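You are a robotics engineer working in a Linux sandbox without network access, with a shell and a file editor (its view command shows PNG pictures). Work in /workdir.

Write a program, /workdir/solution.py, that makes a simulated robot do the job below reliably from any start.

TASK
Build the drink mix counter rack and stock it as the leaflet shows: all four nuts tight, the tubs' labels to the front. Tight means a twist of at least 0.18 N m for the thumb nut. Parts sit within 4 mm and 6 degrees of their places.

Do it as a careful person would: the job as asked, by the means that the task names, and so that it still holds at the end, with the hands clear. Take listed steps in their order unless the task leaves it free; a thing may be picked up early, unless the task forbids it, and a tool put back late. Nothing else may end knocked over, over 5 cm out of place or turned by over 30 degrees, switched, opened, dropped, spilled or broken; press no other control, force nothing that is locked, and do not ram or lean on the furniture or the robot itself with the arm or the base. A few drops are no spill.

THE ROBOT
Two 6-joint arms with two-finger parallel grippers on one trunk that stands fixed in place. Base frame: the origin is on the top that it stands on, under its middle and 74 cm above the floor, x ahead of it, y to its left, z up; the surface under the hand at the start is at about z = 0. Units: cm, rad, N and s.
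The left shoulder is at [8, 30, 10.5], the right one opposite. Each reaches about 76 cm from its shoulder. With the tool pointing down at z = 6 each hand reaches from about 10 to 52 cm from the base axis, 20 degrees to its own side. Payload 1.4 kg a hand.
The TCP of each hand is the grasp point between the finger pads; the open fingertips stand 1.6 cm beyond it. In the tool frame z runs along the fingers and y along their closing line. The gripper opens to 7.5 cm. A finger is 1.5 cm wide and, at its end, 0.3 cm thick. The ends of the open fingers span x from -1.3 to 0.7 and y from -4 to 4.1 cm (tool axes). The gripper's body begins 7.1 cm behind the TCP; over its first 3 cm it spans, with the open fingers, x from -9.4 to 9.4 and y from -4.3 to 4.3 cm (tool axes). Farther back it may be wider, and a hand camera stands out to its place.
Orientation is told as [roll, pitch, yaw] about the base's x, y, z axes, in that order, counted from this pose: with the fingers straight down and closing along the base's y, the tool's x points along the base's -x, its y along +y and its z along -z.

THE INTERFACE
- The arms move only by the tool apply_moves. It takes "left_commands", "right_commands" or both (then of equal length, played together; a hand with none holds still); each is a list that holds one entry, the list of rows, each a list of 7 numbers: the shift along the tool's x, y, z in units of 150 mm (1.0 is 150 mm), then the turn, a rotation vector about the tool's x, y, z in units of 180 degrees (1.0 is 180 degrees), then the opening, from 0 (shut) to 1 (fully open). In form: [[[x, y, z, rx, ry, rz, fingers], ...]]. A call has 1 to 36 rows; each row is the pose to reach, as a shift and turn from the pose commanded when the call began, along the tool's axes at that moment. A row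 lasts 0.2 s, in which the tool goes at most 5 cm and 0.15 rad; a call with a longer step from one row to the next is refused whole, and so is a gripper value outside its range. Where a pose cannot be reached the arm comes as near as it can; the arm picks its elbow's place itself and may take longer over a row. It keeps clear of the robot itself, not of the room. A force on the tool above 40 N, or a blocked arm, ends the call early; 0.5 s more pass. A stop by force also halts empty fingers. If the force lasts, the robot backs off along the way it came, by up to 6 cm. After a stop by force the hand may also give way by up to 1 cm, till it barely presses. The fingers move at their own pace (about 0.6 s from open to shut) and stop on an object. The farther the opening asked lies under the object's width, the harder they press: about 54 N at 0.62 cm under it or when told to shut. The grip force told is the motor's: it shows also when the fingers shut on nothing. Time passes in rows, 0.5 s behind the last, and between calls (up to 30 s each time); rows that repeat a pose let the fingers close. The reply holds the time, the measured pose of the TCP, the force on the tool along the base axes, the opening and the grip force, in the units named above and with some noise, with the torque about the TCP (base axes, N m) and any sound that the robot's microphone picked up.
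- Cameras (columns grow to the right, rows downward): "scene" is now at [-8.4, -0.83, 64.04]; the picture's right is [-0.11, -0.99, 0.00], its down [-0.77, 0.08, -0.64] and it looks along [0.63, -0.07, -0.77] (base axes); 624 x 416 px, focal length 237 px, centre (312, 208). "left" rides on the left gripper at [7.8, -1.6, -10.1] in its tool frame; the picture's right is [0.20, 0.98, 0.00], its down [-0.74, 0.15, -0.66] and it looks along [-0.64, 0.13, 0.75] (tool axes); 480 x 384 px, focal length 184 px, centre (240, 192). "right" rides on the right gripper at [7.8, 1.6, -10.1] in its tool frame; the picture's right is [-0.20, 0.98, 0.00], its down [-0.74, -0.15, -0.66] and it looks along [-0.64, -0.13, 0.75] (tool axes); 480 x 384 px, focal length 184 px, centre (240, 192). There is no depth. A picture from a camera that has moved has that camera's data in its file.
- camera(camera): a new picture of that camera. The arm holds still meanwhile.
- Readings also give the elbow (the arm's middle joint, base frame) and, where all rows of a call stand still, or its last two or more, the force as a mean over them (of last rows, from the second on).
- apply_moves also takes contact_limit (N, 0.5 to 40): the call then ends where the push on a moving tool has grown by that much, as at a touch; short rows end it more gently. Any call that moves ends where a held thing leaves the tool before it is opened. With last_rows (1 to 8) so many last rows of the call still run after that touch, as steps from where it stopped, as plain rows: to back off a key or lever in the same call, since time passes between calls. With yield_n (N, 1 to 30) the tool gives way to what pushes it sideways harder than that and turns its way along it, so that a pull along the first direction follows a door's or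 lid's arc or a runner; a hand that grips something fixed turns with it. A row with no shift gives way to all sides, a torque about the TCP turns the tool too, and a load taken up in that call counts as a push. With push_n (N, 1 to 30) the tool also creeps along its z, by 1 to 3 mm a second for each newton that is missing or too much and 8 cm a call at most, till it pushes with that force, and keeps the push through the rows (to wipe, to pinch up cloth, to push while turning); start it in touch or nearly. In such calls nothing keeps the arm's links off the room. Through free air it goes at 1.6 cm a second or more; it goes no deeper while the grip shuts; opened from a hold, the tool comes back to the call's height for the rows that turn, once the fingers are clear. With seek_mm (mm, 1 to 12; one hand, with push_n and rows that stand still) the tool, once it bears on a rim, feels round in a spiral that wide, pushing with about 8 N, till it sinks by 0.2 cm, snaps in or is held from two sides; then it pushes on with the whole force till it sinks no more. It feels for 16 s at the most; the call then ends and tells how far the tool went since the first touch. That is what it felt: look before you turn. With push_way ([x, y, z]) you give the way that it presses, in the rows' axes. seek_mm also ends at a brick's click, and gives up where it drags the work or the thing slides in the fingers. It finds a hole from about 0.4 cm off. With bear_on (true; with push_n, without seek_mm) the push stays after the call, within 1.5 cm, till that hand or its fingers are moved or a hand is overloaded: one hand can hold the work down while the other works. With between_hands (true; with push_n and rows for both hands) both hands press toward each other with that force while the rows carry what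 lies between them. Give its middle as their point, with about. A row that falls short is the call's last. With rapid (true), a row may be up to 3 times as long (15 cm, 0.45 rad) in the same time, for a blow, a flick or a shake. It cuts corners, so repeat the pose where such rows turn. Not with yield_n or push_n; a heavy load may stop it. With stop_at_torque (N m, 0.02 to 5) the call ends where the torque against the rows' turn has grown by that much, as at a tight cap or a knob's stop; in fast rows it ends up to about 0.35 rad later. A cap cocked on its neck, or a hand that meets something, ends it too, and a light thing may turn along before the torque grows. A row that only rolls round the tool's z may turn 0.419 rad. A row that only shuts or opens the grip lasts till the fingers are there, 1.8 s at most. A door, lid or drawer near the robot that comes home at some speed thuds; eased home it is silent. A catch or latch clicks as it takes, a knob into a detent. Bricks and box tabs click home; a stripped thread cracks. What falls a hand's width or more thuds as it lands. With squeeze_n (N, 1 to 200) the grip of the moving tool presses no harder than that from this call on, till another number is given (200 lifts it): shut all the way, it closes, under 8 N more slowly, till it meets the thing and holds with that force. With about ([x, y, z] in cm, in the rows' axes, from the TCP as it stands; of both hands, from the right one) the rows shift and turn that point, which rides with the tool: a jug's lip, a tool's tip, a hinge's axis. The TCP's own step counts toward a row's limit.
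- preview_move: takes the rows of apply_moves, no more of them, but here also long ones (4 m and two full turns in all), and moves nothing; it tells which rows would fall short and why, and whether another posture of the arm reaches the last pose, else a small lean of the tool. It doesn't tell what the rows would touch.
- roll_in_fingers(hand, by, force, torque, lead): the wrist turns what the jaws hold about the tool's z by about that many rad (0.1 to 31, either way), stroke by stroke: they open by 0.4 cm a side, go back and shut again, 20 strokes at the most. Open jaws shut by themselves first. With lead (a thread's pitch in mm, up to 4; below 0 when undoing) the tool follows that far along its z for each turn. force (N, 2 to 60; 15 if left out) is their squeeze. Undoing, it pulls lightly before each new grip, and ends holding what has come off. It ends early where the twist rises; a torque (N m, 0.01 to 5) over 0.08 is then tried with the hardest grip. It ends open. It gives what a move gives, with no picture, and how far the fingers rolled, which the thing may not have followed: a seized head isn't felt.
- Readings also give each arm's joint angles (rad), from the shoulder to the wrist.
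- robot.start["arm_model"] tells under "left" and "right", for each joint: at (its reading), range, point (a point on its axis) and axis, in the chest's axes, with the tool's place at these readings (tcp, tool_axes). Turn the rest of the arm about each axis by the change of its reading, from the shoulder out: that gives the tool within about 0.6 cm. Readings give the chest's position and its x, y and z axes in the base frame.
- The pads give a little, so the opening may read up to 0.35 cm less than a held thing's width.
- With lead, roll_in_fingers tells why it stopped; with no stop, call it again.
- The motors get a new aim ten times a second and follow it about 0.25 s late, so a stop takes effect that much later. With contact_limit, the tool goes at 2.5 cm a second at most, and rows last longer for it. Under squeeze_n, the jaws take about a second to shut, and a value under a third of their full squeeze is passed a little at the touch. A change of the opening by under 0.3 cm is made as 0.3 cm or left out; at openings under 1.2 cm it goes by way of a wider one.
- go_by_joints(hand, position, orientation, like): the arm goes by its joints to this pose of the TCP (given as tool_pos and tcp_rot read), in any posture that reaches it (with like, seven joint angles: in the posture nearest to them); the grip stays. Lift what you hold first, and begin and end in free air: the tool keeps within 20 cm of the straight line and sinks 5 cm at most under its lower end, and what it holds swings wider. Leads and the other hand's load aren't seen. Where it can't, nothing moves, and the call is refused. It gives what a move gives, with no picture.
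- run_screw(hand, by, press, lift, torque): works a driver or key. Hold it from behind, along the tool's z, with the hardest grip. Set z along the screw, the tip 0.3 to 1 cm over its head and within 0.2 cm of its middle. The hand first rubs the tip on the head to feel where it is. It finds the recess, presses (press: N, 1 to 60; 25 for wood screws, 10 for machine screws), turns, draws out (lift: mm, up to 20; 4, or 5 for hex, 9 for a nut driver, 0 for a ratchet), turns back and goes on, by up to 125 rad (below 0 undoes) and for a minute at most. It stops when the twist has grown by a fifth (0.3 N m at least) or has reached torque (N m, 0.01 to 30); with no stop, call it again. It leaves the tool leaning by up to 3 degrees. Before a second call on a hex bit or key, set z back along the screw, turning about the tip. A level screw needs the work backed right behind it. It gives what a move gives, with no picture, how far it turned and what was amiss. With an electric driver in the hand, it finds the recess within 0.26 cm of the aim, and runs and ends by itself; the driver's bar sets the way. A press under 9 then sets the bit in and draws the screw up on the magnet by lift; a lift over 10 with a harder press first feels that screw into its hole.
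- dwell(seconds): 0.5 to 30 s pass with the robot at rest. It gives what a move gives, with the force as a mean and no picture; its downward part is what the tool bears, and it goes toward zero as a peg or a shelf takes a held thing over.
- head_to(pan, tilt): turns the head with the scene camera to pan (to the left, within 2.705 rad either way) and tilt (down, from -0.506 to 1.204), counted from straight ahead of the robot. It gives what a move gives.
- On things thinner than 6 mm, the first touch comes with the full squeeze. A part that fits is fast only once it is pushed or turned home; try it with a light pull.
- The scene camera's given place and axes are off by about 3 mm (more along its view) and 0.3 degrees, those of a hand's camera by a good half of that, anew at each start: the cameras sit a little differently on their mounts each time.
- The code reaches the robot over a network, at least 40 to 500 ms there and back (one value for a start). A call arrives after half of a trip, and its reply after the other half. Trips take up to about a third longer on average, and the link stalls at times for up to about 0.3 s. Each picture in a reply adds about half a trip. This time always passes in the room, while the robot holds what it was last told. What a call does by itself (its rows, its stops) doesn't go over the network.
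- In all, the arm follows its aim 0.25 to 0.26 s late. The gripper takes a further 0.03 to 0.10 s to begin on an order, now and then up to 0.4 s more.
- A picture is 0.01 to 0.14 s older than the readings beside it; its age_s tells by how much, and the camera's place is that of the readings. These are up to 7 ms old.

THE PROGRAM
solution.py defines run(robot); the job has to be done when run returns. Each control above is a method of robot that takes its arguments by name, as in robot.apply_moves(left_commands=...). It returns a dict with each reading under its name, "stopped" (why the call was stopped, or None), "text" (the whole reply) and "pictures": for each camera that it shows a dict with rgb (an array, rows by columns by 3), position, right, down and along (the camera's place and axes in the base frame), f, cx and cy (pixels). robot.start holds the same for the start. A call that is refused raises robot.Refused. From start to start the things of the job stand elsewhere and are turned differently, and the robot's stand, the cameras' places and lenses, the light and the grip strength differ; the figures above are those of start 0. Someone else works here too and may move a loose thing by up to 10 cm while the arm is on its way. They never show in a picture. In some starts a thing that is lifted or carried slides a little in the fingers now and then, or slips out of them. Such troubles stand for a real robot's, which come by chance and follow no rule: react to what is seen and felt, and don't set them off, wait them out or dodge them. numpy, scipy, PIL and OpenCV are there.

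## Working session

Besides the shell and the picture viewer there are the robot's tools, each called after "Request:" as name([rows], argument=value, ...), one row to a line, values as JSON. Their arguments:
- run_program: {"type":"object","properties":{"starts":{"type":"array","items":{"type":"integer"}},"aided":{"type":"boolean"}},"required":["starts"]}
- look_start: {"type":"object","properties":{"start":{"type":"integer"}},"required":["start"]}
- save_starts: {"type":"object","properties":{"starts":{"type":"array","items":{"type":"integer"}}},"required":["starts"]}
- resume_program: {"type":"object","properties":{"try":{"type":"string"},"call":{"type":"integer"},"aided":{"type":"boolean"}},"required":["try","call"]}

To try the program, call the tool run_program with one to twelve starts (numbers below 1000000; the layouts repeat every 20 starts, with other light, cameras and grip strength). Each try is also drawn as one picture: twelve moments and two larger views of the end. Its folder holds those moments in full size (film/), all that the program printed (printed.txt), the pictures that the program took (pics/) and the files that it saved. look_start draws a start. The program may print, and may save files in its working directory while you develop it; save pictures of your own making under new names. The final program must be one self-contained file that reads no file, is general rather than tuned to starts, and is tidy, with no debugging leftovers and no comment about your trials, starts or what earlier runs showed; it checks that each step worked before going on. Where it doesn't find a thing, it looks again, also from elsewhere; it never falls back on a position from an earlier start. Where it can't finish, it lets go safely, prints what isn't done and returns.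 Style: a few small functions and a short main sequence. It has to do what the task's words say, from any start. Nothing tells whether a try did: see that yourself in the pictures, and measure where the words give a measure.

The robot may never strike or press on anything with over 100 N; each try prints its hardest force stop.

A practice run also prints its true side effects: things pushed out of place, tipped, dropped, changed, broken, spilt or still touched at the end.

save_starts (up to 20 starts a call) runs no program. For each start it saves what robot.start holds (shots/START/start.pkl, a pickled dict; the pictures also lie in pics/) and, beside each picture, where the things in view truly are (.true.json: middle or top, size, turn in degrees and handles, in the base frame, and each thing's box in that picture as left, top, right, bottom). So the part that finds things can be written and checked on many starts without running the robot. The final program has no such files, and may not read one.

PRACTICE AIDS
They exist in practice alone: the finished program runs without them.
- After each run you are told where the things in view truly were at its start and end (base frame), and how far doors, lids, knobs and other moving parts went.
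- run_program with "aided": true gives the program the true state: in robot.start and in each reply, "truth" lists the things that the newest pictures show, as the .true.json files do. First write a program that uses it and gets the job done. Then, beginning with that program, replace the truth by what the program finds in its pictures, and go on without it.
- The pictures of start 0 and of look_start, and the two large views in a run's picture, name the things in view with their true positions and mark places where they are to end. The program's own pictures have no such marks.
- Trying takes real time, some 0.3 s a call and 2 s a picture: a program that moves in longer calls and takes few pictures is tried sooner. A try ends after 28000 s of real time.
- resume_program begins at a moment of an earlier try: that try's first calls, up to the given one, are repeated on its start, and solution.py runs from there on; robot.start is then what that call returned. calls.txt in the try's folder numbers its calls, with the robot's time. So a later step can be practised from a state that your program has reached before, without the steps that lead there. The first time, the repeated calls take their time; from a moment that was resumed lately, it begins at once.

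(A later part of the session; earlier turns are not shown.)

```bash
cd /workdir && cat src/c_arm.py
```

```text
# ---------------------------------------------------------------- the arms

JOINTS = [0, 1, 3, 4, 5, 6]
FRICTION = np.array([0.2, 0.45, 0.35, 0.25, 0.3, 0.25]) * DEG
FULL_GAP, TIP, LIMBS = 7.5, 1.6, 14
OUT_OF_REACH = "out of reach"
FINGER_HULL = np.array([(x, y, TIP + 0.05) for x in (-0.6, 0.6) for y in (0, 0.3)]
                       + [(x, y, z) for x, z in ((0.8, -6), (0.8, -7), (-8, -6), (-8, -7)) for y in (0, 2.2)])
BODY_HULL = np.array([(x, y, z) for x in (-10.3, 0.9) for y in (-5.8, 5.8) for z in (-6.3, -10)] + [(2, 0, -12.5)])
# A finger is a blade that widens toward the tool's -x. Rows of balls: z, their centres' ends in x, count, radius.
FINGER_BALLS = np.array([(x, 0.7 * r - 0.05, z, r) for z, ends, count, r in (
    (1.27, (-0.3, 0.3), 2, 0.33), (0.45, (-1, 0.3), 3, 0.42), (-0.6, (-1.8, 0.2), 3, 0.55), (-1.8, (-2.7, 0), 3, 0.7),
    (-3.3, (-4, -0.2), 3, 0.95), (-5.1, (-6.2, -0.5), 4, 1.2), (-6.6, (-9.2, -0.6), 5, 1.3))
    for x in np.linspace(*ends, count)])
BODY_BALLS = np.array([(x, y, -8.6, 1.7) for x in (-8.6, -6, -3.4, -0.8) for y in (-2.7, 0, 2.7)]
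                      + [(-4.4, 0, z, 3.1) for z in (-11, -14, -17)] + [(-8.7, 0, -10.8, 1.8)]
                      + [(x, 0, -11.7, 1.3) for x in (0, 2, 4, 6)])


class Arm:
    """An arm's kinematics, its calibration and its moves.

    The calibration is: the twists of its foot and of its camera's mount, and for each joint an offset, sag by
    gravity's torque, play taken up by gravity, play taken up by the last motion, and a passing remainder.
    """
    FOOT, MOUNT, TERMS, PASSING = slice(0, 6), slice(6, 12), slice(12, 42), slice(36, 42)
    REMAINDER = np.array([0.06, 0.04, 0.04, 0.08, 0.08, 0.1]) * DEG

    def __init__(self, robot, belief, side):
        self.robot, self.belief, self.side, self.sign = robot, belief, side, 1 if side == "left" else -1
        start = robot.start
        model, chest = start["arm_model"][side], pose(np.array(start["chest axes"]).T, start["chest position"])
        self.home, self.limits = np.array(model["at"])[JOINTS], np.array(model["range"])[JOINTS]
        self.pivots = carry(chest, model["point"])[JOINTS]
        self.axes = np.array(model["axis"])[JOINTS] @ chest[:3, :3].T
        self.axes /= norm(self.axes, axis=1)[:, None]
        self.screws = np.zeros((6, 4, 4))
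        for screw, axis, pivot in zip(self.screws, self.axes, self.pivots):
            screw[:3, :3], screw[:3, 3] = cross_matrix(axis), np.cross(pivot, axis)
        self.tool = chest @ pose(Rotation.from_matrix(np.array(model["tool_axes"]).T).as_matrix(), model["tcp"])
        self.lens = Lens(start["pictures"][side])
        self.mount = inv(self.read_pose(start)) @ given_pose(start["pictures"][side])
        self.mean = np.zeros(42)
        self.slots = belief.join(self, np.r_[
            spread((1.2, 0.8, 0.5), (0.6, 0.8, 0.3)), spread(0.18, 0.2), np.array([1, 1, 1.2, 2.5, 2, 4]) * DEG,
            np.array([0, 0.1, 0.15, 0.8, 1, 0]) * DEG, np.array([0, 0, 0, 0.15, 0.15, 0]) * DEG,
            np.array([0.1, 0.02, 0.02, 0.03, 0.04, 0.06]) * DEG, self.REMAINDER])
        self.q, self.lead, self.drift, self.friction = self.home, np.zeros(6), np.zeros(6), FRICTION
        self.opening, self.held = FULL_GAP, None
        self.read(start)

    # kinematics

    def links(self, Q):
        """For each row of joint angles, how each link has moved from home."""
        angle = (np.atleast_2d(Q) - self.home)[..., None, None]
        moves = np.eye(4) + np.sin(angle) * self.screws + (1 - np.cos(angle)) * (self.screws @ self.screws)
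        for k in range(1, 6):
            moves[:, k] = moves[:, k - 1] @ moves[:, k]
        return moves

    def nominal(self, Q):
        return self.links(Q)[:, 5] @ self.tool

    def joint_lines(self, moves):
        turned = moves[..., :3, :3]
        return ((turned @ self.pivots[..., None])[..., 0] + moves[..., :3, 3], (turned @ self.axes[..., None])[..., 0])

    def error_terms(self, Q, drift=0.0):
        """What the joints' five kinds of error are proportional to."""
        moves = self.links(Q)
        points, axes = self.joint_lines(moves)
        masses = np.stack([(points[:, 1] + points[:, 2]) / 2, (points[:, 2] + points[:, 3]) / 2, points[:, 3],
                           points[:, 4], (moves[:, 5] @ self.tool @ [0, 0, -10, 1])[:, :3]], 1)
        borne = np.triu(np.ones((6, 5)), -1) * [1.3, 1.0, 0.4, 0.4, 0.7]
        levers = borne @ masses - borne.sum(1)[:, None] * points
        torque = (np.cross(levers, [0, 0, -0.098]) * axes).sum(2)
        ones = np.ones_like(torque)
        return np.stack([ones, torque, np.tanh(torque / 0.1), ones * drift, ones], 1)

    def joint_errors(self, Q, drift=0.0):
        return (self.error_terms(Q, drift) * self.mean[self.TERMS].reshape(5, 6)).sum(1)

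    def foot(self):
        at = shift(*self.pivots[0])
        return at @ from_twist(self.mean[self.FOOT]) @ inv(at)

    def true_links(self, Q, drift=0.0):
        return self.foot() @ self.links(Q + self.joint_errors(Q, drift))

    def poses(self, Q, drift=0.0):
        return self.true_links(np.atleast_2d(Q), drift)[:, 5] @ self.tool

    def pose(self):
        return self.poses(self.q, self.drift)[0]

    def jacobian(self):
        J = np.zeros((6, 42))
        points, axes = self.joint_lines(self.true_links(self.q, self.drift))
        by_joint = np.r_[np.cross(points[0], axes[0]).T, axes[0].T]
        J[:, self.FOOT] = adjoint(self.foot() @ shift(*self.pivots[0]))
        J[:, self.TERMS] = np.tile(by_joint, 5) * self.error_terms(self.q, self.drift).ravel()
        whole = np.zeros((6, len(self.belief.cov)))
        whole[:, self.slots] = J
        return whole

    def true_mount(self):
        return self.mount @ from_twist(self.mean[self.MOUNT])

    def camera_pose(self):
        return self.pose() @ self.true_mount()

    def camera_jacobian(self):
        J = self.jacobian()
        J[:, self.slots[self.MOUNT]] = adjoint(self.camera_pose())
        return J

    def nudge(self, change):
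        self.mean = self.mean + change

    def solve_nominal(self, targets, seed=None):
        """Joint angles for the nominal arm, and whether they reach the targets."""
        if seed is None:
            wrist = targets[:, :2, 3] - 17 * targets[:, :2, 2] - self.pivots[0, :2]
            bearing = np.arctan2(wrist[:, 1], wrist[:, 0])
            Q = np.tile([0, 0.3, 1.5, 1.0, np.pi / 2, 0], (len(targets), 1))
            Q[:, 0] = bearing * self.axes[0, 2]
            Q[:, 5] = wrap(np.arctan2(-targets[:, 0, 1], targets[:, 1, 1]) - bearing) * self.sign
        else:
            Q = np.tile(seed, (len(targets), 1))
        for _ in range(18):
            moves = self.links(Q)
            T, (points, axes) = moves[:, 5] @ self.tool, self.joint_lines(moves)
            miss = np.c_[targets[:, :3, 3] - T[:, :3, 3],
                         15 * Rotation.from_matrix(targets[:, :3, :3] @ T[:, :3, :3].transpose(0, 2, 1)).as_rotvec()]
            if abs(miss).max() < 1e-4:
                break
            J = np.concatenate([np.cross(axes, T[:, None, :3, 3] - points), 15 * axes], 2)
            step = np.linalg.solve(J @ J.transpose(0, 2, 1) + 0.05 * np.eye(6), J @ miss[..., None])[..., 0]
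            Q = Q + step / np.maximum(1, abs(step).max(1, keepdims=True) / 0.5)
        return wrap(Q), abs(miss).max(1) < 0.02

    def solve(self, targets, seed=None):
        """Motor angles for true tool poses, and each one's room to the joints' ends (below 0: out of reach)."""
        Q, reached = self.solve_nominal(inv(self.foot()) @ np.reshape(targets, (-1, 4, 4)), seed)
        Q = Q - self.joint_errors(Q - self.joint_errors(Q))
        return Q, np.where(reached, self.room(Q), -1)

    def room(self, Q):
        """How far the joints are from their ends, and from postures that are stretched or lean back too far."""
        Q = np.atleast_2d(Q)
        low, high = self.limits.T + [[0, 0, 0.5, 0, 0.42, 0], [0, 0, 0, 0, -0.42, 0]]
        wrist = self.joint_lines(self.links(Q * [0, 1, 1, 1, 1, 1]))[0][:, 3, 0] - self.pivots[0, 0]
        return np.minimum(np.minimum(Q - low, high - Q).min(1), wrist / 20)

    def bearing(self, place):
        return np.arctan2(place[1] - self.pivots[0, 1], place[0] - self.pivots[0, 0])

    def raised(self, q):
        """Some motor angles that lift the hand from these, tipping it forward as the wrist needs."""
        T = self.poses(q)[0]
        bearing = turn(z=self.bearing(T[:3, 3]))
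        Q, room = self.solve([shift(*T[:3, 3]) @ shift(z=up) @ bearing @ turn(y=-tip * up) @ inv(bearing) @ pose(T[:3, :3])
                              for up in (3, 6, 10, 15) for tip in (0, 0.02, 0.045)], q)
        return Q[room > 0]

    def parked(self):
        return self.ahead(self.sign * 97 * DEG, 42, 29, 55 * DEG)

    def is_parked(self):
        return self.miss(self.parked()) < 8

    def ahead(self, bearing, reach, height, pitch):
        """A pose in the arm's own plane."""
        place = self.pivots[0, :2] + reach * np.array([np.cos(bearing), np.sin(bearing)])
        return pointing((*place, height), bearing, pitch)

    def balls(self, Q, gap):
        """Balls (x, y, z, radius) that stand for the arm, for each row of angles. The fingers' come last."""
        moves = self.true_links(np.atleast_2d(Q))
        points, axes = self.joint_lines(moves)
        shoulder, elbow, wrist, motor = points[:, 1], points[:, 2], points[:, 3], points[:, 4]
        forearm = elbow + moves[:, 2, :3, :3] @ self.forearm_offset()
        limbs = [(shoulder + t * (elbow - shoulder), 4.2) for t in (0, 0.25, 0.5, 0.75)] + [(elbow, 5.5)]
        limbs += [(forearm + t * (wrist - forearm), 4.0) for t in (0, 0.2, 0.4, 0.6, 0.8, 1)]
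        out = axes[:, 4] * self.sign
        limbs += [(motor + 0.5 * out, 3.3), (motor + 2.8 * out, 3.8), ((motor + wrist) / 2 + 1.7 * out, 2.7)]
        fingers = FINGER_BALLS + [0, gap / 2, 0, 0]
        hand = np.r_[BODY_BALLS, [(*carry(self.mount, (0, 0, -1.2)), 1.9)], fingers, fingers * [1, -1, 1, 1]]
        T = moves[:, 5] @ self.tool
        centres = np.concatenate([np.stack([p for p, _ in limbs], 1),
                                  hand[:, :3] @ T[:, :3, :3].transpose(0, 2, 1) + T[:, None, :3, 3]], 1)
        radii = np.r_[[r for _, r in limbs], hand[:, 3]]
        return np.concatenate([centres, np.broadcast_to(radii[:, None], (len(T), len(radii), 1))], 2)

    def forearm_offset(self):
        """The forearm begins 6 cm beside the elbow's axis."""
        along = self.pivots[3] - self.pivots[2]
        return carry(turn(*self.axes[2] * -76 * DEG), 6 * along / norm(along))

    def hulls(self, gap):
        """The gripper as its own camera sees it."""
        finger = FINGER_HULL + [0, gap / 2, 0]
        return [carry(inv(self.true_mount()), hull) for hull in (finger, finger * [1, -1, 1], BODY_HULL)]

    def view(self, picture):
        self.note_pose(given_pose(picture) @ inv(self.mount), self.q)
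        return View(picture, self, self.hulls(self.gap))

    # readings

    def read_pose(self, reply):
        axes = Rotation.from_euler("xyz", reply[self.side + "_tcp_rot"]).as_matrix()
        return pose(axes, reply[self.side + "_tool_pos"]) @ DOWN

    def read(self, reply):
        self.reply, self.gap = reply, reply[self.side + "_finger_gap"]
        self.note_pose(self.read_pose(reply), np.array(reply[self.side + "_joint angles"])[JOINTS])

    def note_pose(self, T, seed):
        q = self.solve_nominal(T[None], seed)[0][0]
        went, self.q = q - self.q, q
        self.lead = self.lead - went
        self.drift = np.clip(self.drift + went / (0.1 * DEG), -1, 1)
        keep = np.exp(-0.02 - abs(went).max() / 0.1)
        self.mean = np.r_[self.mean[:36], self.mean[self.PASSING] * keep]
        self.belief.loosen(self.slots[self.PASSING], self.REMAINDER * np.sqrt(1 - keep ** 2), keep)

    # moves

    def rows(self, aims):
        origin = inv(self.nominal(self.q + self.lead)[0])
        return [[*map(float, to_twist(origin @ T) / ([15] * 3 + [np.pi] * 3)), self.opening / FULL_GAP]
                for T in self.nominal(aims)]

    def send(self, aims, **options):
        return move({self: aims}, **options)

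    def follow(self, path, free=True, **options):
        """Goes through the motor angles of the path, a row each, leading each joint by its friction."""
        aims, start, last, lead = [], self.q, self.q, self.lead
        for q in path:
            going = abs(q - last) > 0.025 * DEG
            lead = np.where(going, np.sign(q - last) * self.friction, lead)
            last = np.where(going, q, last)
            aims.append(last + lead)
        for rows in np.array_split(np.array(aims), (len(aims) + 29) // 30):
            stopped = self.send(rows, **options)
            if stopped:
                return stopped
        if free:
            behind = np.clip(np.sign(lead) * (last - self.q), -0.5 * DEG, 0.5 * DEG) * (abs(last - start) > DEG)
            self.lead, self.friction = lead, np.clip(self.friction + 0.08 * behind, 0.1 * DEG, 1.0 * DEG)
        return None

    def travel(self, corners, speed):
        """Goes along straight lines in joint space at `speed` cm a row, gently stopping at each corner."""
        path = []
        for start, end in zip([self.q, *corners], corners):
            T = self.nominal(np.linspace(start, end, 30))
            turns = (Rotation.from_matrix(T[:-1, :3, :3]).inv() * Rotation.from_matrix(T[1:, :3, :3])).magnitude()
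            effort = np.r_[0, np.cumsum(np.maximum(norm(np.diff(T[:, :3, 3], axis=0), axis=1) / speed, turns / 0.115))]
            count = int(effort[-1]) + 3
            pace = np.minimum(1, np.minimum(np.arange(1, count + 1), np.arange(count, 0, -1)) / 2.5)
            parts = np.interp(np.cumsum(pace) / pace.sum() * effort[-1], effort, np.linspace(0, 1, 30))
            path += [*(start + np.outer(parts, end - start)), end]
        return self.follow(path)

    def along(self, poses):
        """Motor angles for a chain of true poses that begins near the present one."""
        Q, room = self.solve(np.r_[[self.pose()], poses], None if len(poses) > 12 else self.q)
        if room[-1] < -0.03:
            raise Trouble(f"the {self.side} hand cannot reach that far")
        return Q[1:] + (self.q - Q[0])

    def line(self, target, step=1.0, turn_step=0.1):
        """Motor angles along the straight way to a true pose."""
        here = self.pose()
        way = to_twist(inv(here) @ target)
        count = int(max(norm(way[:3]) / step, norm(way[3:]) / turn_step)) + 1
        return self.along([between(here, target, k / count) for k in range(1, count + 1)])

    def slide(self, target, step=1.0, **options):
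        stopped = self.follow(self.line(target, step), **options)
        if stopped:
            raise Trouble(f"the {self.side} hand was stopped: {stopped}")

    def advance(self, target):
        """Goes slowly toward a pose that may be blocked. The soft joints keep the push gentle."""
        self.slide(target, 0.4, free=False)

    def miss(self, target, lever=8.0):
        way = to_twist(inv(self.pose()) @ target)
        return np.hypot(norm(way[:3]), lever * norm(way[3:]))

    def settle(self, target, within=0.06, lever=8.0):
        """Corrects the pose till it is that near to the target, or three times."""
        for _ in range(3):
            if self.miss(target, lever) > within:
                self.slide(target)

    def grip(self, gap, force=200):
        self.opening = min(gap, FULL_GAP)
        self.send([self.q + self.lead], squeeze_n=force)


def move(aims, **options):
    """One call in which each arm gets a row for each of its sets of angles. Returns why it was stopped, or None."""
    jump = max(abs(rows[0] - arm.q - arm.lead).max() for arm, rows in aims.items())
    aims = {arm: np.r_[np.linspace(arm.q + arm.lead, rows[0], int(jump / 0.03) + 2)[1:-1][:36 - len(rows)], rows]
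            if jump > 0.05 else np.array(rows) for arm, rows in aims.items()}
    robot, short = next(iter(aims)).robot, False
    reply = robot.apply_moves(**{arm.side + "_commands": [arm.rows(rows)] for arm, rows in aims.items()}, **options)
    for arm, rows in aims.items():
        arm.lead = rows[-1] - arm.q
        arm.read(reply)
        if reply["stopped"] or "push_n" in options or OUT_OF_REACH in reply["text"]:
            short |= abs(arm.lead).max() > 3 * DEG
            arm.lead = np.zeros(6)
    return reply["stopped"] or (OUT_OF_REACH if short and OUT_OF_REACH in reply["text"] else None)
```

```bash
cd /workdir && cat src/d_world.py src/e_find.py
```

```text
# ---------------------------------------------------------------- the scene

ON_TABLE = spread((0.5, 0.5, 0.03), (0.1, 0.1, 2))
SLIDING = spread((0.6, 0.05, 1.0), (1.2, 7, 1.2))
JOINT_LEVERS = np.array([35, 35, 25, 18, 18, 8])
TRUNK = 4.2
POLE = Shape(rounds=[(0.5, 0, 4.8, 0, 2.5), (0, 0, 3.5, 0, 65)])
ARM_PLATE = Shape([[(-3.7, 3.7), (-10.2, 10.2), (0, 0.6)]], rounds=[(0, 0, 8, 0, 9)])


class World:
    """The robot, the parts that have been found, and what else stands in the way."""

    def __init__(self, robot):
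        self.robot, self.belief = robot, Belief()
        self.head = Head(self.belief)
        self.arms = self.left, self.right = [Arm(robot, self.belief, side) for side in ("left", "right")]
        self.things, self.right_end, self.left_end = [], -60, 58
        self.fixtures = [(POLE, np.eye(4))] + [(ARM_PLATE, shift(*arm.pivots[0, :2])) for arm in self.arms]

    def add(self, kind, local, sigma=ON_TABLE, parent=None, flavour=None):
        self.things.append(Thing(self.belief, kind, local, sigma, parent, flavour))
        return self.things[-1]

    def all(self, kind, flavour=None):
        return [t for t in self.things if t.kind == kind and flavour in (None, t.flavour)]

    def other(self, arm):
        return self.left if arm is self.right else self.right

    def solids(self, without=()):
        return [(t.shape, t.pose()) for t in self.things if t not in without and not t.lost]

    def view(self, owner):
        return owner.view(self.robot.camera(camera=owner.side)["pictures"][owner.side])

    def balls_in(self, view):
        return np.concatenate([arm.balls(arm.q, arm.gap)[0, :LIMBS - 4 if arm is view.owner else None]
                               for arm in self.arms])

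    def sight(self, view):
        """A function that makes a thing's Sighting in this view."""
        balls = self.balls_in(view)
        return lambda thing: Sighting(view, thing, self.solids(), balls)

    def study(self, view, wanted=()):
        """Fits first the things that are well known, then each of the others, and those that have shifted."""
        sight, things = self.sight(view), [t for t in self.things if not t.lost]
        sure = [t for t in things if t not in wanted and t.doubt() < 0.45] or things
        seen = fit(self.belief, sight, sure)
        for thing in [*wanted, *[t for t in things if t not in wanted]]:
            if thing not in sure:
                seen |= fit(self.belief, sight, [thing])
            if thing in seen and isinstance(thing.parent, Arm):
                seen |= self.second_guess(sight, seen[thing], SLIDING, 0.08)
            elif thing in seen and not seen[thing].fits and (thing in wanted or seen[thing].plain()):
                seen |= self.second_guess(sight, seen[thing], thing.play, 0.2)
        for thing, sighting in seen.items():
            thing.confirmed |= sighting.quality > 0.7 and sighting.plain()
            if thing.kind == "tub" and sighting.fits:
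                read_label(self, view, thing)
        return seen

    def second_guess(self, sight, sighting, sigma, better):
        """Takes it that the part has shifted by about sigma, if it then fits the picture that much better."""
        thing, cov = sighting.thing, self.belief.cov.copy()
        if sighting.quality + better < 0.97:
            thing.loosen(sigma)
            again = fit(self.belief, sight, [thing], max(0.65, sighting.quality + better))
            if again and again[thing].fits:
                return again
        self.belief.cov = cov
        return {}

    def load(self, arm):
        return [t for t in self.things if t.rides_on(arm) and not t.lost]

    def gaps(self, balls, without=(), cap=8.0):
        """For each row of balls, its least distance from the parts and fixtures, up to the cap."""
        solids, flat = self.solids(without) + self.fixtures, balls.reshape(-1, 4)
        least = np.full(len(flat), cap)
        apart = cdist([carry(T, shape.centre) for shape, T in solids], flat[:, :3]) - flat[:, 3]
        for (shape, T), distances in zip(solids, apart):
            near = np.flatnonzero(distances < cap + shape.radius)
            if len(near):
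                least[near] = np.minimum(least[near], shape.distance(carry(inv(T), flat[near, :3])) - flat[near, 3])
        return least.reshape(balls.shape[:2]).min(1)

    def clearance(self, arm, Q, gap=None, without=(), bare=False, cap=8.0):
        """For each row of angles, how near the arm comes to anything; if bare, without its load and the other arm."""
        load, other = self.load(arm), self.other(arm)
        whole = arm.balls(Q, arm.gap if gap is None else gap)
        balls, T = whole[:, 3:], arm.poses(Q)
        as_read = balls[..., :2] + (arm.nominal(Q) - T)[:, None, :2, 3]
        least = np.minimum((np.hypot(*as_read.T) - balls.T[3]).min(0) - TRUNK,
                           ball_gaps(whole[:, LIMBS - 3::2], whole[:, :5]) - 1.8)
        if load and not bare:
            points = np.concatenate([carry(t.mean, t.shape.points) for t in load])
            points = np.pad(points @ T[:, :3, :3].transpose(0, 2, 1) + T[:, None, :3, 3], ((0, 0), (0, 0), (0, 1)))
            balls, least = np.concatenate([balls, points], 1), np.minimum(least, ball_gaps(points, whole[:, :7]))
        if not bare:
            others = other.balls(other.q, other.gap)
            others = np.concatenate([others[:, :LIMBS], others[:, LIMBS::2]], 1)
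            least = np.minimum(least, ball_gaps(np.concatenate([balls[:, :LIMBS], balls[:, LIMBS::3]], 1), others) - 1.5)
        least = np.minimum(least, (balls[..., 2] - balls[..., 3]).min(1) + 0.1)
        return np.minimum(least, self.gaps(balls, [*without, *load], cap))

    def route(self, arm, goal, margin):
        """The corners of a way to these motor angles, round everything that is in the way."""
        def clearance(Q):
            return np.minimum(self.clearance(arm, Q, cap=margin), 60 * arm.room(Q) + margin)

        def samples():
            scatter = RANDOM.normal((0, -0.1, 0, -0.05, 0, 0), (0.35, 0.35, 0.35, 0.4, 0.3, 0.6), (3000, 6))
            nodes = between_rows(arm.q, goal, RANDOM.random(3000)) + scatter * RANDOM.uniform(0.3, 1.5, (3000, 1))
            nodes = np.concatenate([arm.raised(arm.q), arm.raised(goal), nodes])
            T = arm.nominal(nodes)
            return nodes[(arm.room(nodes) > 0.02) & (T[:, 2, 3] < 48) & (T[:, 2, 2] < 0)]

        return WayFinder(arm.q, goal, JOINT_LEVERS, clearance, margin).find(samples)

    def go(self, arm, goals, margin=2.8):
        """Goes to the first of these sets of motor angles to which there is a way."""
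        for _ in range(3):
            corners = next((way for goal in goals if (way := self.route(arm, goal, margin)) is not None), None)
            if corners is None:
                raise Trouble(f"the {arm.side} arm finds no free way")
            stopped = arm.travel(corners[1:], 3 if self.load(arm) else 3.8)
            if stopped != OUT_OF_REACH:
                break
        if stopped:
            raise Trouble(f"the {arm.side} arm was stopped on its way: {stopped}")

    def park(self, arm):
        if not arm.is_parked():
            self.go(arm, arm.solve(arm.parked())[0], 3)

    def work_with(self, arm):
        self.park(self.other(arm))
        return arm

    def fence(self):
        """Marks the leaflet behind the tubs, and the neighbours' things on either side, as being in the way."""
        places = np.array([t.place() for t in self.things if not t.lost])
        row = sorted((t.place() for t in self.all("tub") if not t.lost), key=lambda place: -place[1])[:5]
        self.right_end, self.left_end = places[:, 1].min() - 7, max(41, places[:, 1].max() + 7)
        back = max([48, *[place[0] + 3.5 for place in row]])
        middle = self.all("base")[0].place()[1] + 3
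        for box in ([(back, 80), (middle - 18, middle + 24), (0, 32)],
                    [(12, 70), (-90, self.right_end), (0, 7)], [(52, 70), (-90, self.right_end), (0, 32)],
                    [(-5, 60), (self.left_end + 3, 90), (0, 13)], [(30, 60), (self.left_end + 5, 90), (0, 32)]):
            self.fixtures.append((Shape([box], spacing=20), np.eye(4)))


def ball_gaps(some, others):
    """For each row, the least distance between two sets of balls."""
    a, b = np.float32(some[..., :3]), np.float32(others[..., :3]).transpose(0, 2, 1)
    squares = (a * a).sum(2, keepdims=True) + (b * b).sum(1, keepdims=True) - 2 * a @ b
    return ((np.sqrt(abs(squares)) - np.float32(others[:, None, :, 3])).min(2) - some[..., 3]).min(1)


def between_rows(start, end, parts):
    return start + np.outer(parts, end - start)


class WayFinder:
    """Grows a tree of straight ways from either end till the two meet, asking for less room the longer it takes."""
    STEP, BATCH, ROUNDS = 1.5, 30, 36

    def __init__(self, start, goal, weights, clearance, margin):
        self.ends, self.weights, self.clearance, self.margin = np.array([start, goal]), weights, clearance, margin
        self.at_ends = np.minimum(clearance(self.ends), margin) - 0.1

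    def lengths(self, some, others):
        return cdist(some * self.weights, others * self.weights) + 1e-6

    def safety(self, points):
        """1 where the margin is kept, or as much of it as a near end allows; less where it is not."""
        gaps = self.clearance(points)
        gained = (gaps[:, None] - self.at_ends) / (0.12 * self.lengths(points, self.ends))
        return np.minimum(1, np.maximum(gaps / self.margin, gained.max(1)))

    def safety_along(self, a, b):
        return self.safety(np.linspace(a, b, int(norm((b - a) * self.weights) / self.STEP) + 3)[1:])

    def grow(self, tree, targets, least, steps):
        """Lengthens the ways of the tree that end nearest to the targets, toward them. Returns the new ways."""
        stems = [tree[k] for k in self.lengths(targets, np.array([way[-1] for way in tree])).argmin(1)]
        points, going = np.array([way[-1] for way in stems]), np.arange(len(targets))
        for _ in range(steps):
            rest = targets[going] - points[going]
            length = norm(rest * self.weights, axis=1) + 1e-9
            ahead = points[going] + rest * np.minimum(1, self.STEP / length)[:, None]
            safe = self.safety(ahead) >= least
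            points[going[safe]] = ahead[safe]
            going = going[safe & (length > self.STEP)]
            if not len(going):
                break
        ways = [[*stem, point] if (point != stem[-1]).any() else stem for stem, point in zip(stems, points)]
        tree += ways
        return ways

    def shorten(self, way, least):
        """Leaves out corners where that makes the way shorter and no less safe."""
        way = np.array(way)
        costs = self.lengths(way, way) + 6
        for a, b in itertools.combinations(range(len(way)), 2):
            safety = self.safety_along(way[a], way[b])
            costs[a, b] = costs[b, a] = costs[a, b] + 15 * (1 - safety).sum() + 500 * (safety.min() < 0.9 * least)
        previous, kept = dijkstra(costs, indices=len(way) - 1, return_predecessors=True)[1], [0]
        while kept[-1] != len(way) - 1:
            kept.append(previous[kept[-1]])
        return way[kept]

    def find(self, samples):
        """The corners of a way, or None. samples() gives the points that the trees grow toward."""
        if self.safety_along(*self.ends).min() == 1:
            return self.ends
        trees, samples = [[[end]] for end in self.ends], samples()
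        for k, side in itertools.product(range(self.ROUNDS), (0, 1)):
            least = max(0.3, 1 - k / 24)
            targets = samples.take(range(k * self.BATCH, (k + 1) * self.BATCH), 0, mode="wrap")
            grown = self.grow(trees[side], targets, least, 14)
            met = self.grow(trees[1 - side], np.array([way[-1] for way in grown]), least, 200)
            ways = [a + b[-2::-1] for a, b in zip(grown, met) if np.allclose(a[-1], b[-1])]
            if ways:
                way = min(ways, key=lambda way: norm(np.diff(way, axis=0) * self.weights, axis=1).sum())
                return self.shorten(way[::1 - 2 * side], least)
        return None


# ---------------------------------------------------------------- finding the parts

def grid(*axes):
    return np.array(list(itertools.product(*axes)), float)


def ring(radius, z, count=8):
    return np.array([(radius * np.cos(a), radius * np.sin(a), z) for a in np.arange(count) * 2 * np.pi / count])


# Ranges of log(red / green), log(blue / green) and log(green), each counted from the table's.
TINTS = {"grey": ((-0.2, -0.03), (0.07, 0.4), (-0.15, 0.9)), "dark": ((-0.3, 0), (0.05, 0.45), (-3, -0.1)),
         "white": ((-0.12, 0.03), (0.04, 0.3), (0.2, 1.2)), "teal": ((-2, -0.2), (-0.1, 0.4), (-1.5, 0.3)),
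         "brass": ((0.02, 0.4), (-3, -0.35), (-1.3, 0.8)),
         "lemon": ((-0.12, 0.15), (-3, -0.35), (-0.6, 1)), "orange": ((0.16, 0.9), (-3, -0.35), (-1.2, 0.6))}
IN_HOLDER = [("frame", shift(5.2, 0, PLATE)), ("frame", shift(0, 0, PLATE)), ("sign", planar(-5.2, 0, np.pi / 2, PLATE))]
PLAY_IN_SLOT = {"frame": spread((0.1, 0.15, 0.03), (0.2, 1.2, 0.5)), "sign": spread((0.4, 0.1, 0.03), (2, 0.2, 0.4))}
# For each kind: a tint, points that show it, and their weight. Points of negative weight must not show it.
# A round part is taken to have its -y toward the camera.
PATCHES = {
    "base": [("grey", grid((-8, -4, 0, 4, 8), (-8, -4, 0, 4, 8.5), [PLATE]), 0.6),
             ("dark", grid((-SPAN, SPAN), range(-7, 9, 3), [1.8]), 0.4),
             ("grey", grid((-8, -4, 0, 4, 8), (-11.5, 12), [PLATE]), -0.3)],
    "holder": [("teal", grid([-5.2], range(-11, 12, 2), (3.5, 7.5)), 0.5),
               ("dark", np.r_[grid((0, 5.2), [7.6], range(4, 20, 3)), grid((0, 5.2), range(-7, 8, 3), [3])], 0.5)],
    "shelf": [("white", grid(np.linspace(-11.7, 11.7, 9), (-1.7, 0, 1.7), [0.6]), 1),
              ("white", np.r_[grid((-10.5, 0, 10.5), (-4, 4), [0.4]), grid((-14, 14), (-2, 0, 2), [0.4])], -0.7)],
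    **{flavour: [(flavour, grid((-1.3, 0, 1.3), [-1.9], (4.8, 5.3, 5.8)), 0.7), (flavour, ring(1.3, TUB_HEIGHT), 0.3),
                 (flavour, grid((-3.2, 3.2), (-1, 1), (4, 6)), -0.5)] for flavour in ("lemon", "orange")},
    "nut": [("brass", ring(0.8, 1.3), 1), ("brass", ring(2.4, 1), -0.8)],
}
LOOSE = {"base": [None], "holder": [None], "shelf": [None] * 2, "tub": ["lemon", "orange"] * 3, "nut": [None] * 4}
FARTHEST = {"base": 50, "holder": 56, "shelf": 52, "tub": 66, "nut": 54}
CONVINCING = {"base": 1.1, "holder": 1.25, "shelf": 1.05, "tub": 1.25, "nut": 1.6}
TABLE = grid(np.arange(3, 66, 0.6), np.arange(-60, 58, 0.6), [0])


class Colours:
    """A view's colours, counted from those of the table, and where the arms hide it."""

    def __init__(self, world, view):
        self.view, self.to_camera = view, inv(view.owner.camera_pose())
        arms = np.uint8(~view.free)
        for ball in world.balls_in(view):
            centre = carry(self.to_camera, ball[:3])
            if centre[2] > ball[3]:
                cv2.circle(arms, np.int32(view.project(centre)), int(view.focal * ball[3] / centre[2]), 1, -1)
        self.free = arms == 0
        red, green, blue = np.log(view.smooth + 6).transpose(2, 0, 1)
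        self.logs = np.dstack([red - green, blue - green, green])
        values, shown = self.at(self.logs, grid(range(0, 52), range(-40, 40), [0]))
        if shown.any():
            self.logs -= np.median(values[shown], axis=0)

    def at(self, image, points):
        """The image's values at these points of the room, and which of them show."""
        points = carry(self.to_camera, points)
        index = self.view.index(self.view.project(points))
        return image[index], self.free[index] & (points[..., 2] > 3)

    def tint(self, name):
        low, high = np.array(TINTS[name]).T
        return cv2.GaussianBlur(np.float32(((self.logs > low) & (self.logs < high)).all(2)), (0, 0), 0.7)

    def outline_fits(self, shape, poses):
        """From 0 to 1: how well the shape's edges lie on the picture's at each of these poses."""
        eye = np.array([0.1, -50 * shape.round, 60])
        middles, halves = shape.edges(eye)
        some = RANDOM.permutation(np.flatnonzero(~shape.hides(eye, middles)))[:80]
        points, ends = (carry_each(self.to_camera @ poses, p[some]) for p in (middles, middles + halves))
        pixels, cap = self.view.project(points), self.view.focal * (0.5 if shape.round else 1) / norm(points, axis=2)
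        return 1 - self.view.mismatch(pixels, self.view.project(ends) - pixels, cap + 1)

    def likely_poses(self, thing, places):
        """The poses at these places that suit the part best by colour and outline, with their colour's score."""
        if thing.shape.round:
            x, y, _ = (self.view.owner.camera_pose()[:3, 3] - places).T
            poses = planar_each(*places.T[:2], np.arctan2(x, -y))
        else:
            places = places[np.unique(np.round(places / 1.3), axis=0, return_index=True)[1]]
            yaws = np.arange(0, 360 if thing.kind == "holder" else 180, 7.5) * DEG
            poses = planar_each(*np.repeat(places, len(yaws), 0).T[:2], np.tile(yaws, len(places)))
        scores = np.zeros(len(poses))
        for name, points, weight in PATCHES[thing.flavour or thing.kind]:
            values, shown = self.at(self.tint(name), carry_each(poses, points))
            scores += weight * np.where(shown, values, 0.3).mean(1)
        best = np.argsort(-scores)[:8000]
        poses, scores = poses[best], scores[best]
        merits = (scores > 0.3) * (scores + 1.5 * self.outline_fits(thing.shape, poses))
        for _ in range(10):
            best = merits.argmax()
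            if merits[best] > 0:
                yield poses[best], scores[best]
            merits[norm(poses[:, :3, 3] - poses[best, :3, 3], axis=1) < 2.5] = 0

    def front_shows(self, base):
        """Above zero if the orange edge lies where the base's front is taken to be."""
        redness = []
        for side in (-1, 1):
            points = grid(range(-11, 12), side * np.arange(9.1, 10, 0.2), [0.7]).reshape(23, -1, 3)
            values, shown = self.at(self.logs[..., 0] - 0.3 * self.logs[..., 1], carry(base.pose(), points))
            redness.append(np.median(np.where(shown, values, 0.1).max(1)))
        return redness[0] - redness[1]


def search(world, view, thing, within=np.inf, needed=FITS):
    """Looks for a part that lies on the table, at most that far from its last place. Tells if it was found."""
    places = TABLE[(norm(TABLE[:, :2] - thing.place()[:2], axis=1) < within) & (TABLE[:, 0] < FARTHEST[thing.kind])]
    places = places[(world.right_end - 6 < places[:, 1]) & (places[:, 1] < world.left_end + 6)]
    for other in world.things:
        if not other.lost and not other.rides_on(thing):
            places = places[other.shape.distance(carry(inv(other.pose()), places + [0, 0, 0.3])) > 0.9]
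    colours, sight, belief = Colours(world, view), world.sight(view), world.belief
    group, yaw = [t for t in world.things if t.rides_on(thing)], yaw_of(thing.pose())
    before, results = (belief.means(), belief.cov.copy(), thing.parent, thing.missing), []
    for guess, score in colours.likely_poses(thing, places) if len(places) else ():
        if results and score < max(results)[0] - 1.1:
            break
        if thing.kind == "base" and np.cos(yaw_of(guess) - yaw) < 0:
            guess = guess @ turn(z=np.pi)
        thing.put(None, guess, ON_TABLE * [2, 2, 1, 1, 1, 2.5])
        thing.missing = False
        seen = fit(belief, sight, group, needed).get(thing)
        sure = seen and seen.fits and seen.count > 25 and score + seen.quality > CONVINCING[thing.kind]
        alone = all(t is thing or t.lost or norm(t.place() - thing.place()) > 2 for t in world.all(thing.kind))
        if sure and alone:
            results.append((score + seen.quality, len(results), belief.means(), belief.cov))
        belief.set_means(before[0])
        belief.cov, thing.parent, thing.missing = before[1].copy(), *before[2:]
    if results:
        *_, means, belief.cov = max(results)
        belief.set_means(means)
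        thing.parent, thing.missing, thing.placed, thing.confirmed, thing.clues = None, False, False, False, 0.0
    return bool(results)


def survey(world, things, within=np.inf):
    """Searches for these parts with the scene camera, also turning the head. Returns those not found."""
    pan, tilt = world.robot.start["head pan, tilt"]
    for more_pan, more_tilt in ((0, 0), (-0.4, -0.1), (0.4, 0)):
        world.robot.head_to(pan=pan + more_pan, tilt=min(tilt + more_tilt, 1.2))
        view = world.view(world.head)
        world.study(view)
        things = [thing for thing in things if not search(world, view, thing, within)]
        if not things:
            break
    return things


def expect_parts(world):
    """Enters the parts of the job, all still missing. Returns those that lie on the table."""
    parts = [world.add(kind, np.eye(4), flavour=flavour) for kind, flavours in LOOSE.items() for flavour in flavours]
    for kind, local in IN_HOLDER:
        world.add(kind, local, PLAY_IN_SLOT[kind], world.all("holder")[0]).missing = False
    return parts


# A tub's wall by bearing from the middle of its label and by height, and where that wall is printed white.
BEARING, HEIGHT = np.meshgrid(np.arange(360), np.arange(0.9, 4.2, 0.2))
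WALL = np.dstack([2.02 * np.sin(BEARING * DEG), -2.02 * np.cos(BEARING * DEG), HEIGHT])
WHITE = (abs((BEARING + 179.5) % 360 - 180) < 52) | (abs(BEARING - 123.5) < 35.5) & (abs(HEIGHT - 2.53) < 1.33)


def read_label(world, view, tub):
    """Adds to the tub's clues how badly each of its turns explains the picture, and turns it to the best."""
    T, camera = tub.pose(), view.owner.camera_pose()
    points, outward = carry(T, WALL), (WALL * [0.5, 0.5, 0]) @ T[:3, :3].T
    rays = camera[:3, 3] - points
    distance, pixels = norm(rays, axis=2), view.project(carry(inv(camera), points))
    facing = (rays * outward).sum(2) / distance
    shown = (facing > 0.2) & view.free[view.index(pixels)]
    if shown.sum() < 200 or distance.mean() > 40:
        return
    shown[shown] = ~hidden(camera[:3, 3], (points + 0.15 * outward)[shown], world.solids(), world.balls_in(view))
    rgb = cv2.remap(np.float32(view.rgb), np.float32(pixels), None, cv2.INTER_LINEAR) + 5
    white = np.clip((rgb[..., 2] / rgb[..., :2].max(2) - 0.35) / 0.5, 0, 1)
    against = shown * facing ** 2 * (20 / distance) ** 3 * (1 - 2 * white)
    tub.clues = tub.clues + np.fft.irfft(np.fft.rfft(against) * np.fft.rfft(WHITE).conj()).mean(0)
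    best = int(gaussian_filter1d(tub.clues, 2, mode="wrap").argmin())
    tub.mean, tub.clues = tub.mean @ turn(z=best * DEG), np.roll(tub.clues - tub.clues[best], -best)


def label_doubt(tub):
    """By how many degrees the tub's turn may be off."""
    return abs(np.arange(-180, 180))[np.roll(tub.clues * np.ones(360), 180) < 0.6].max()
```

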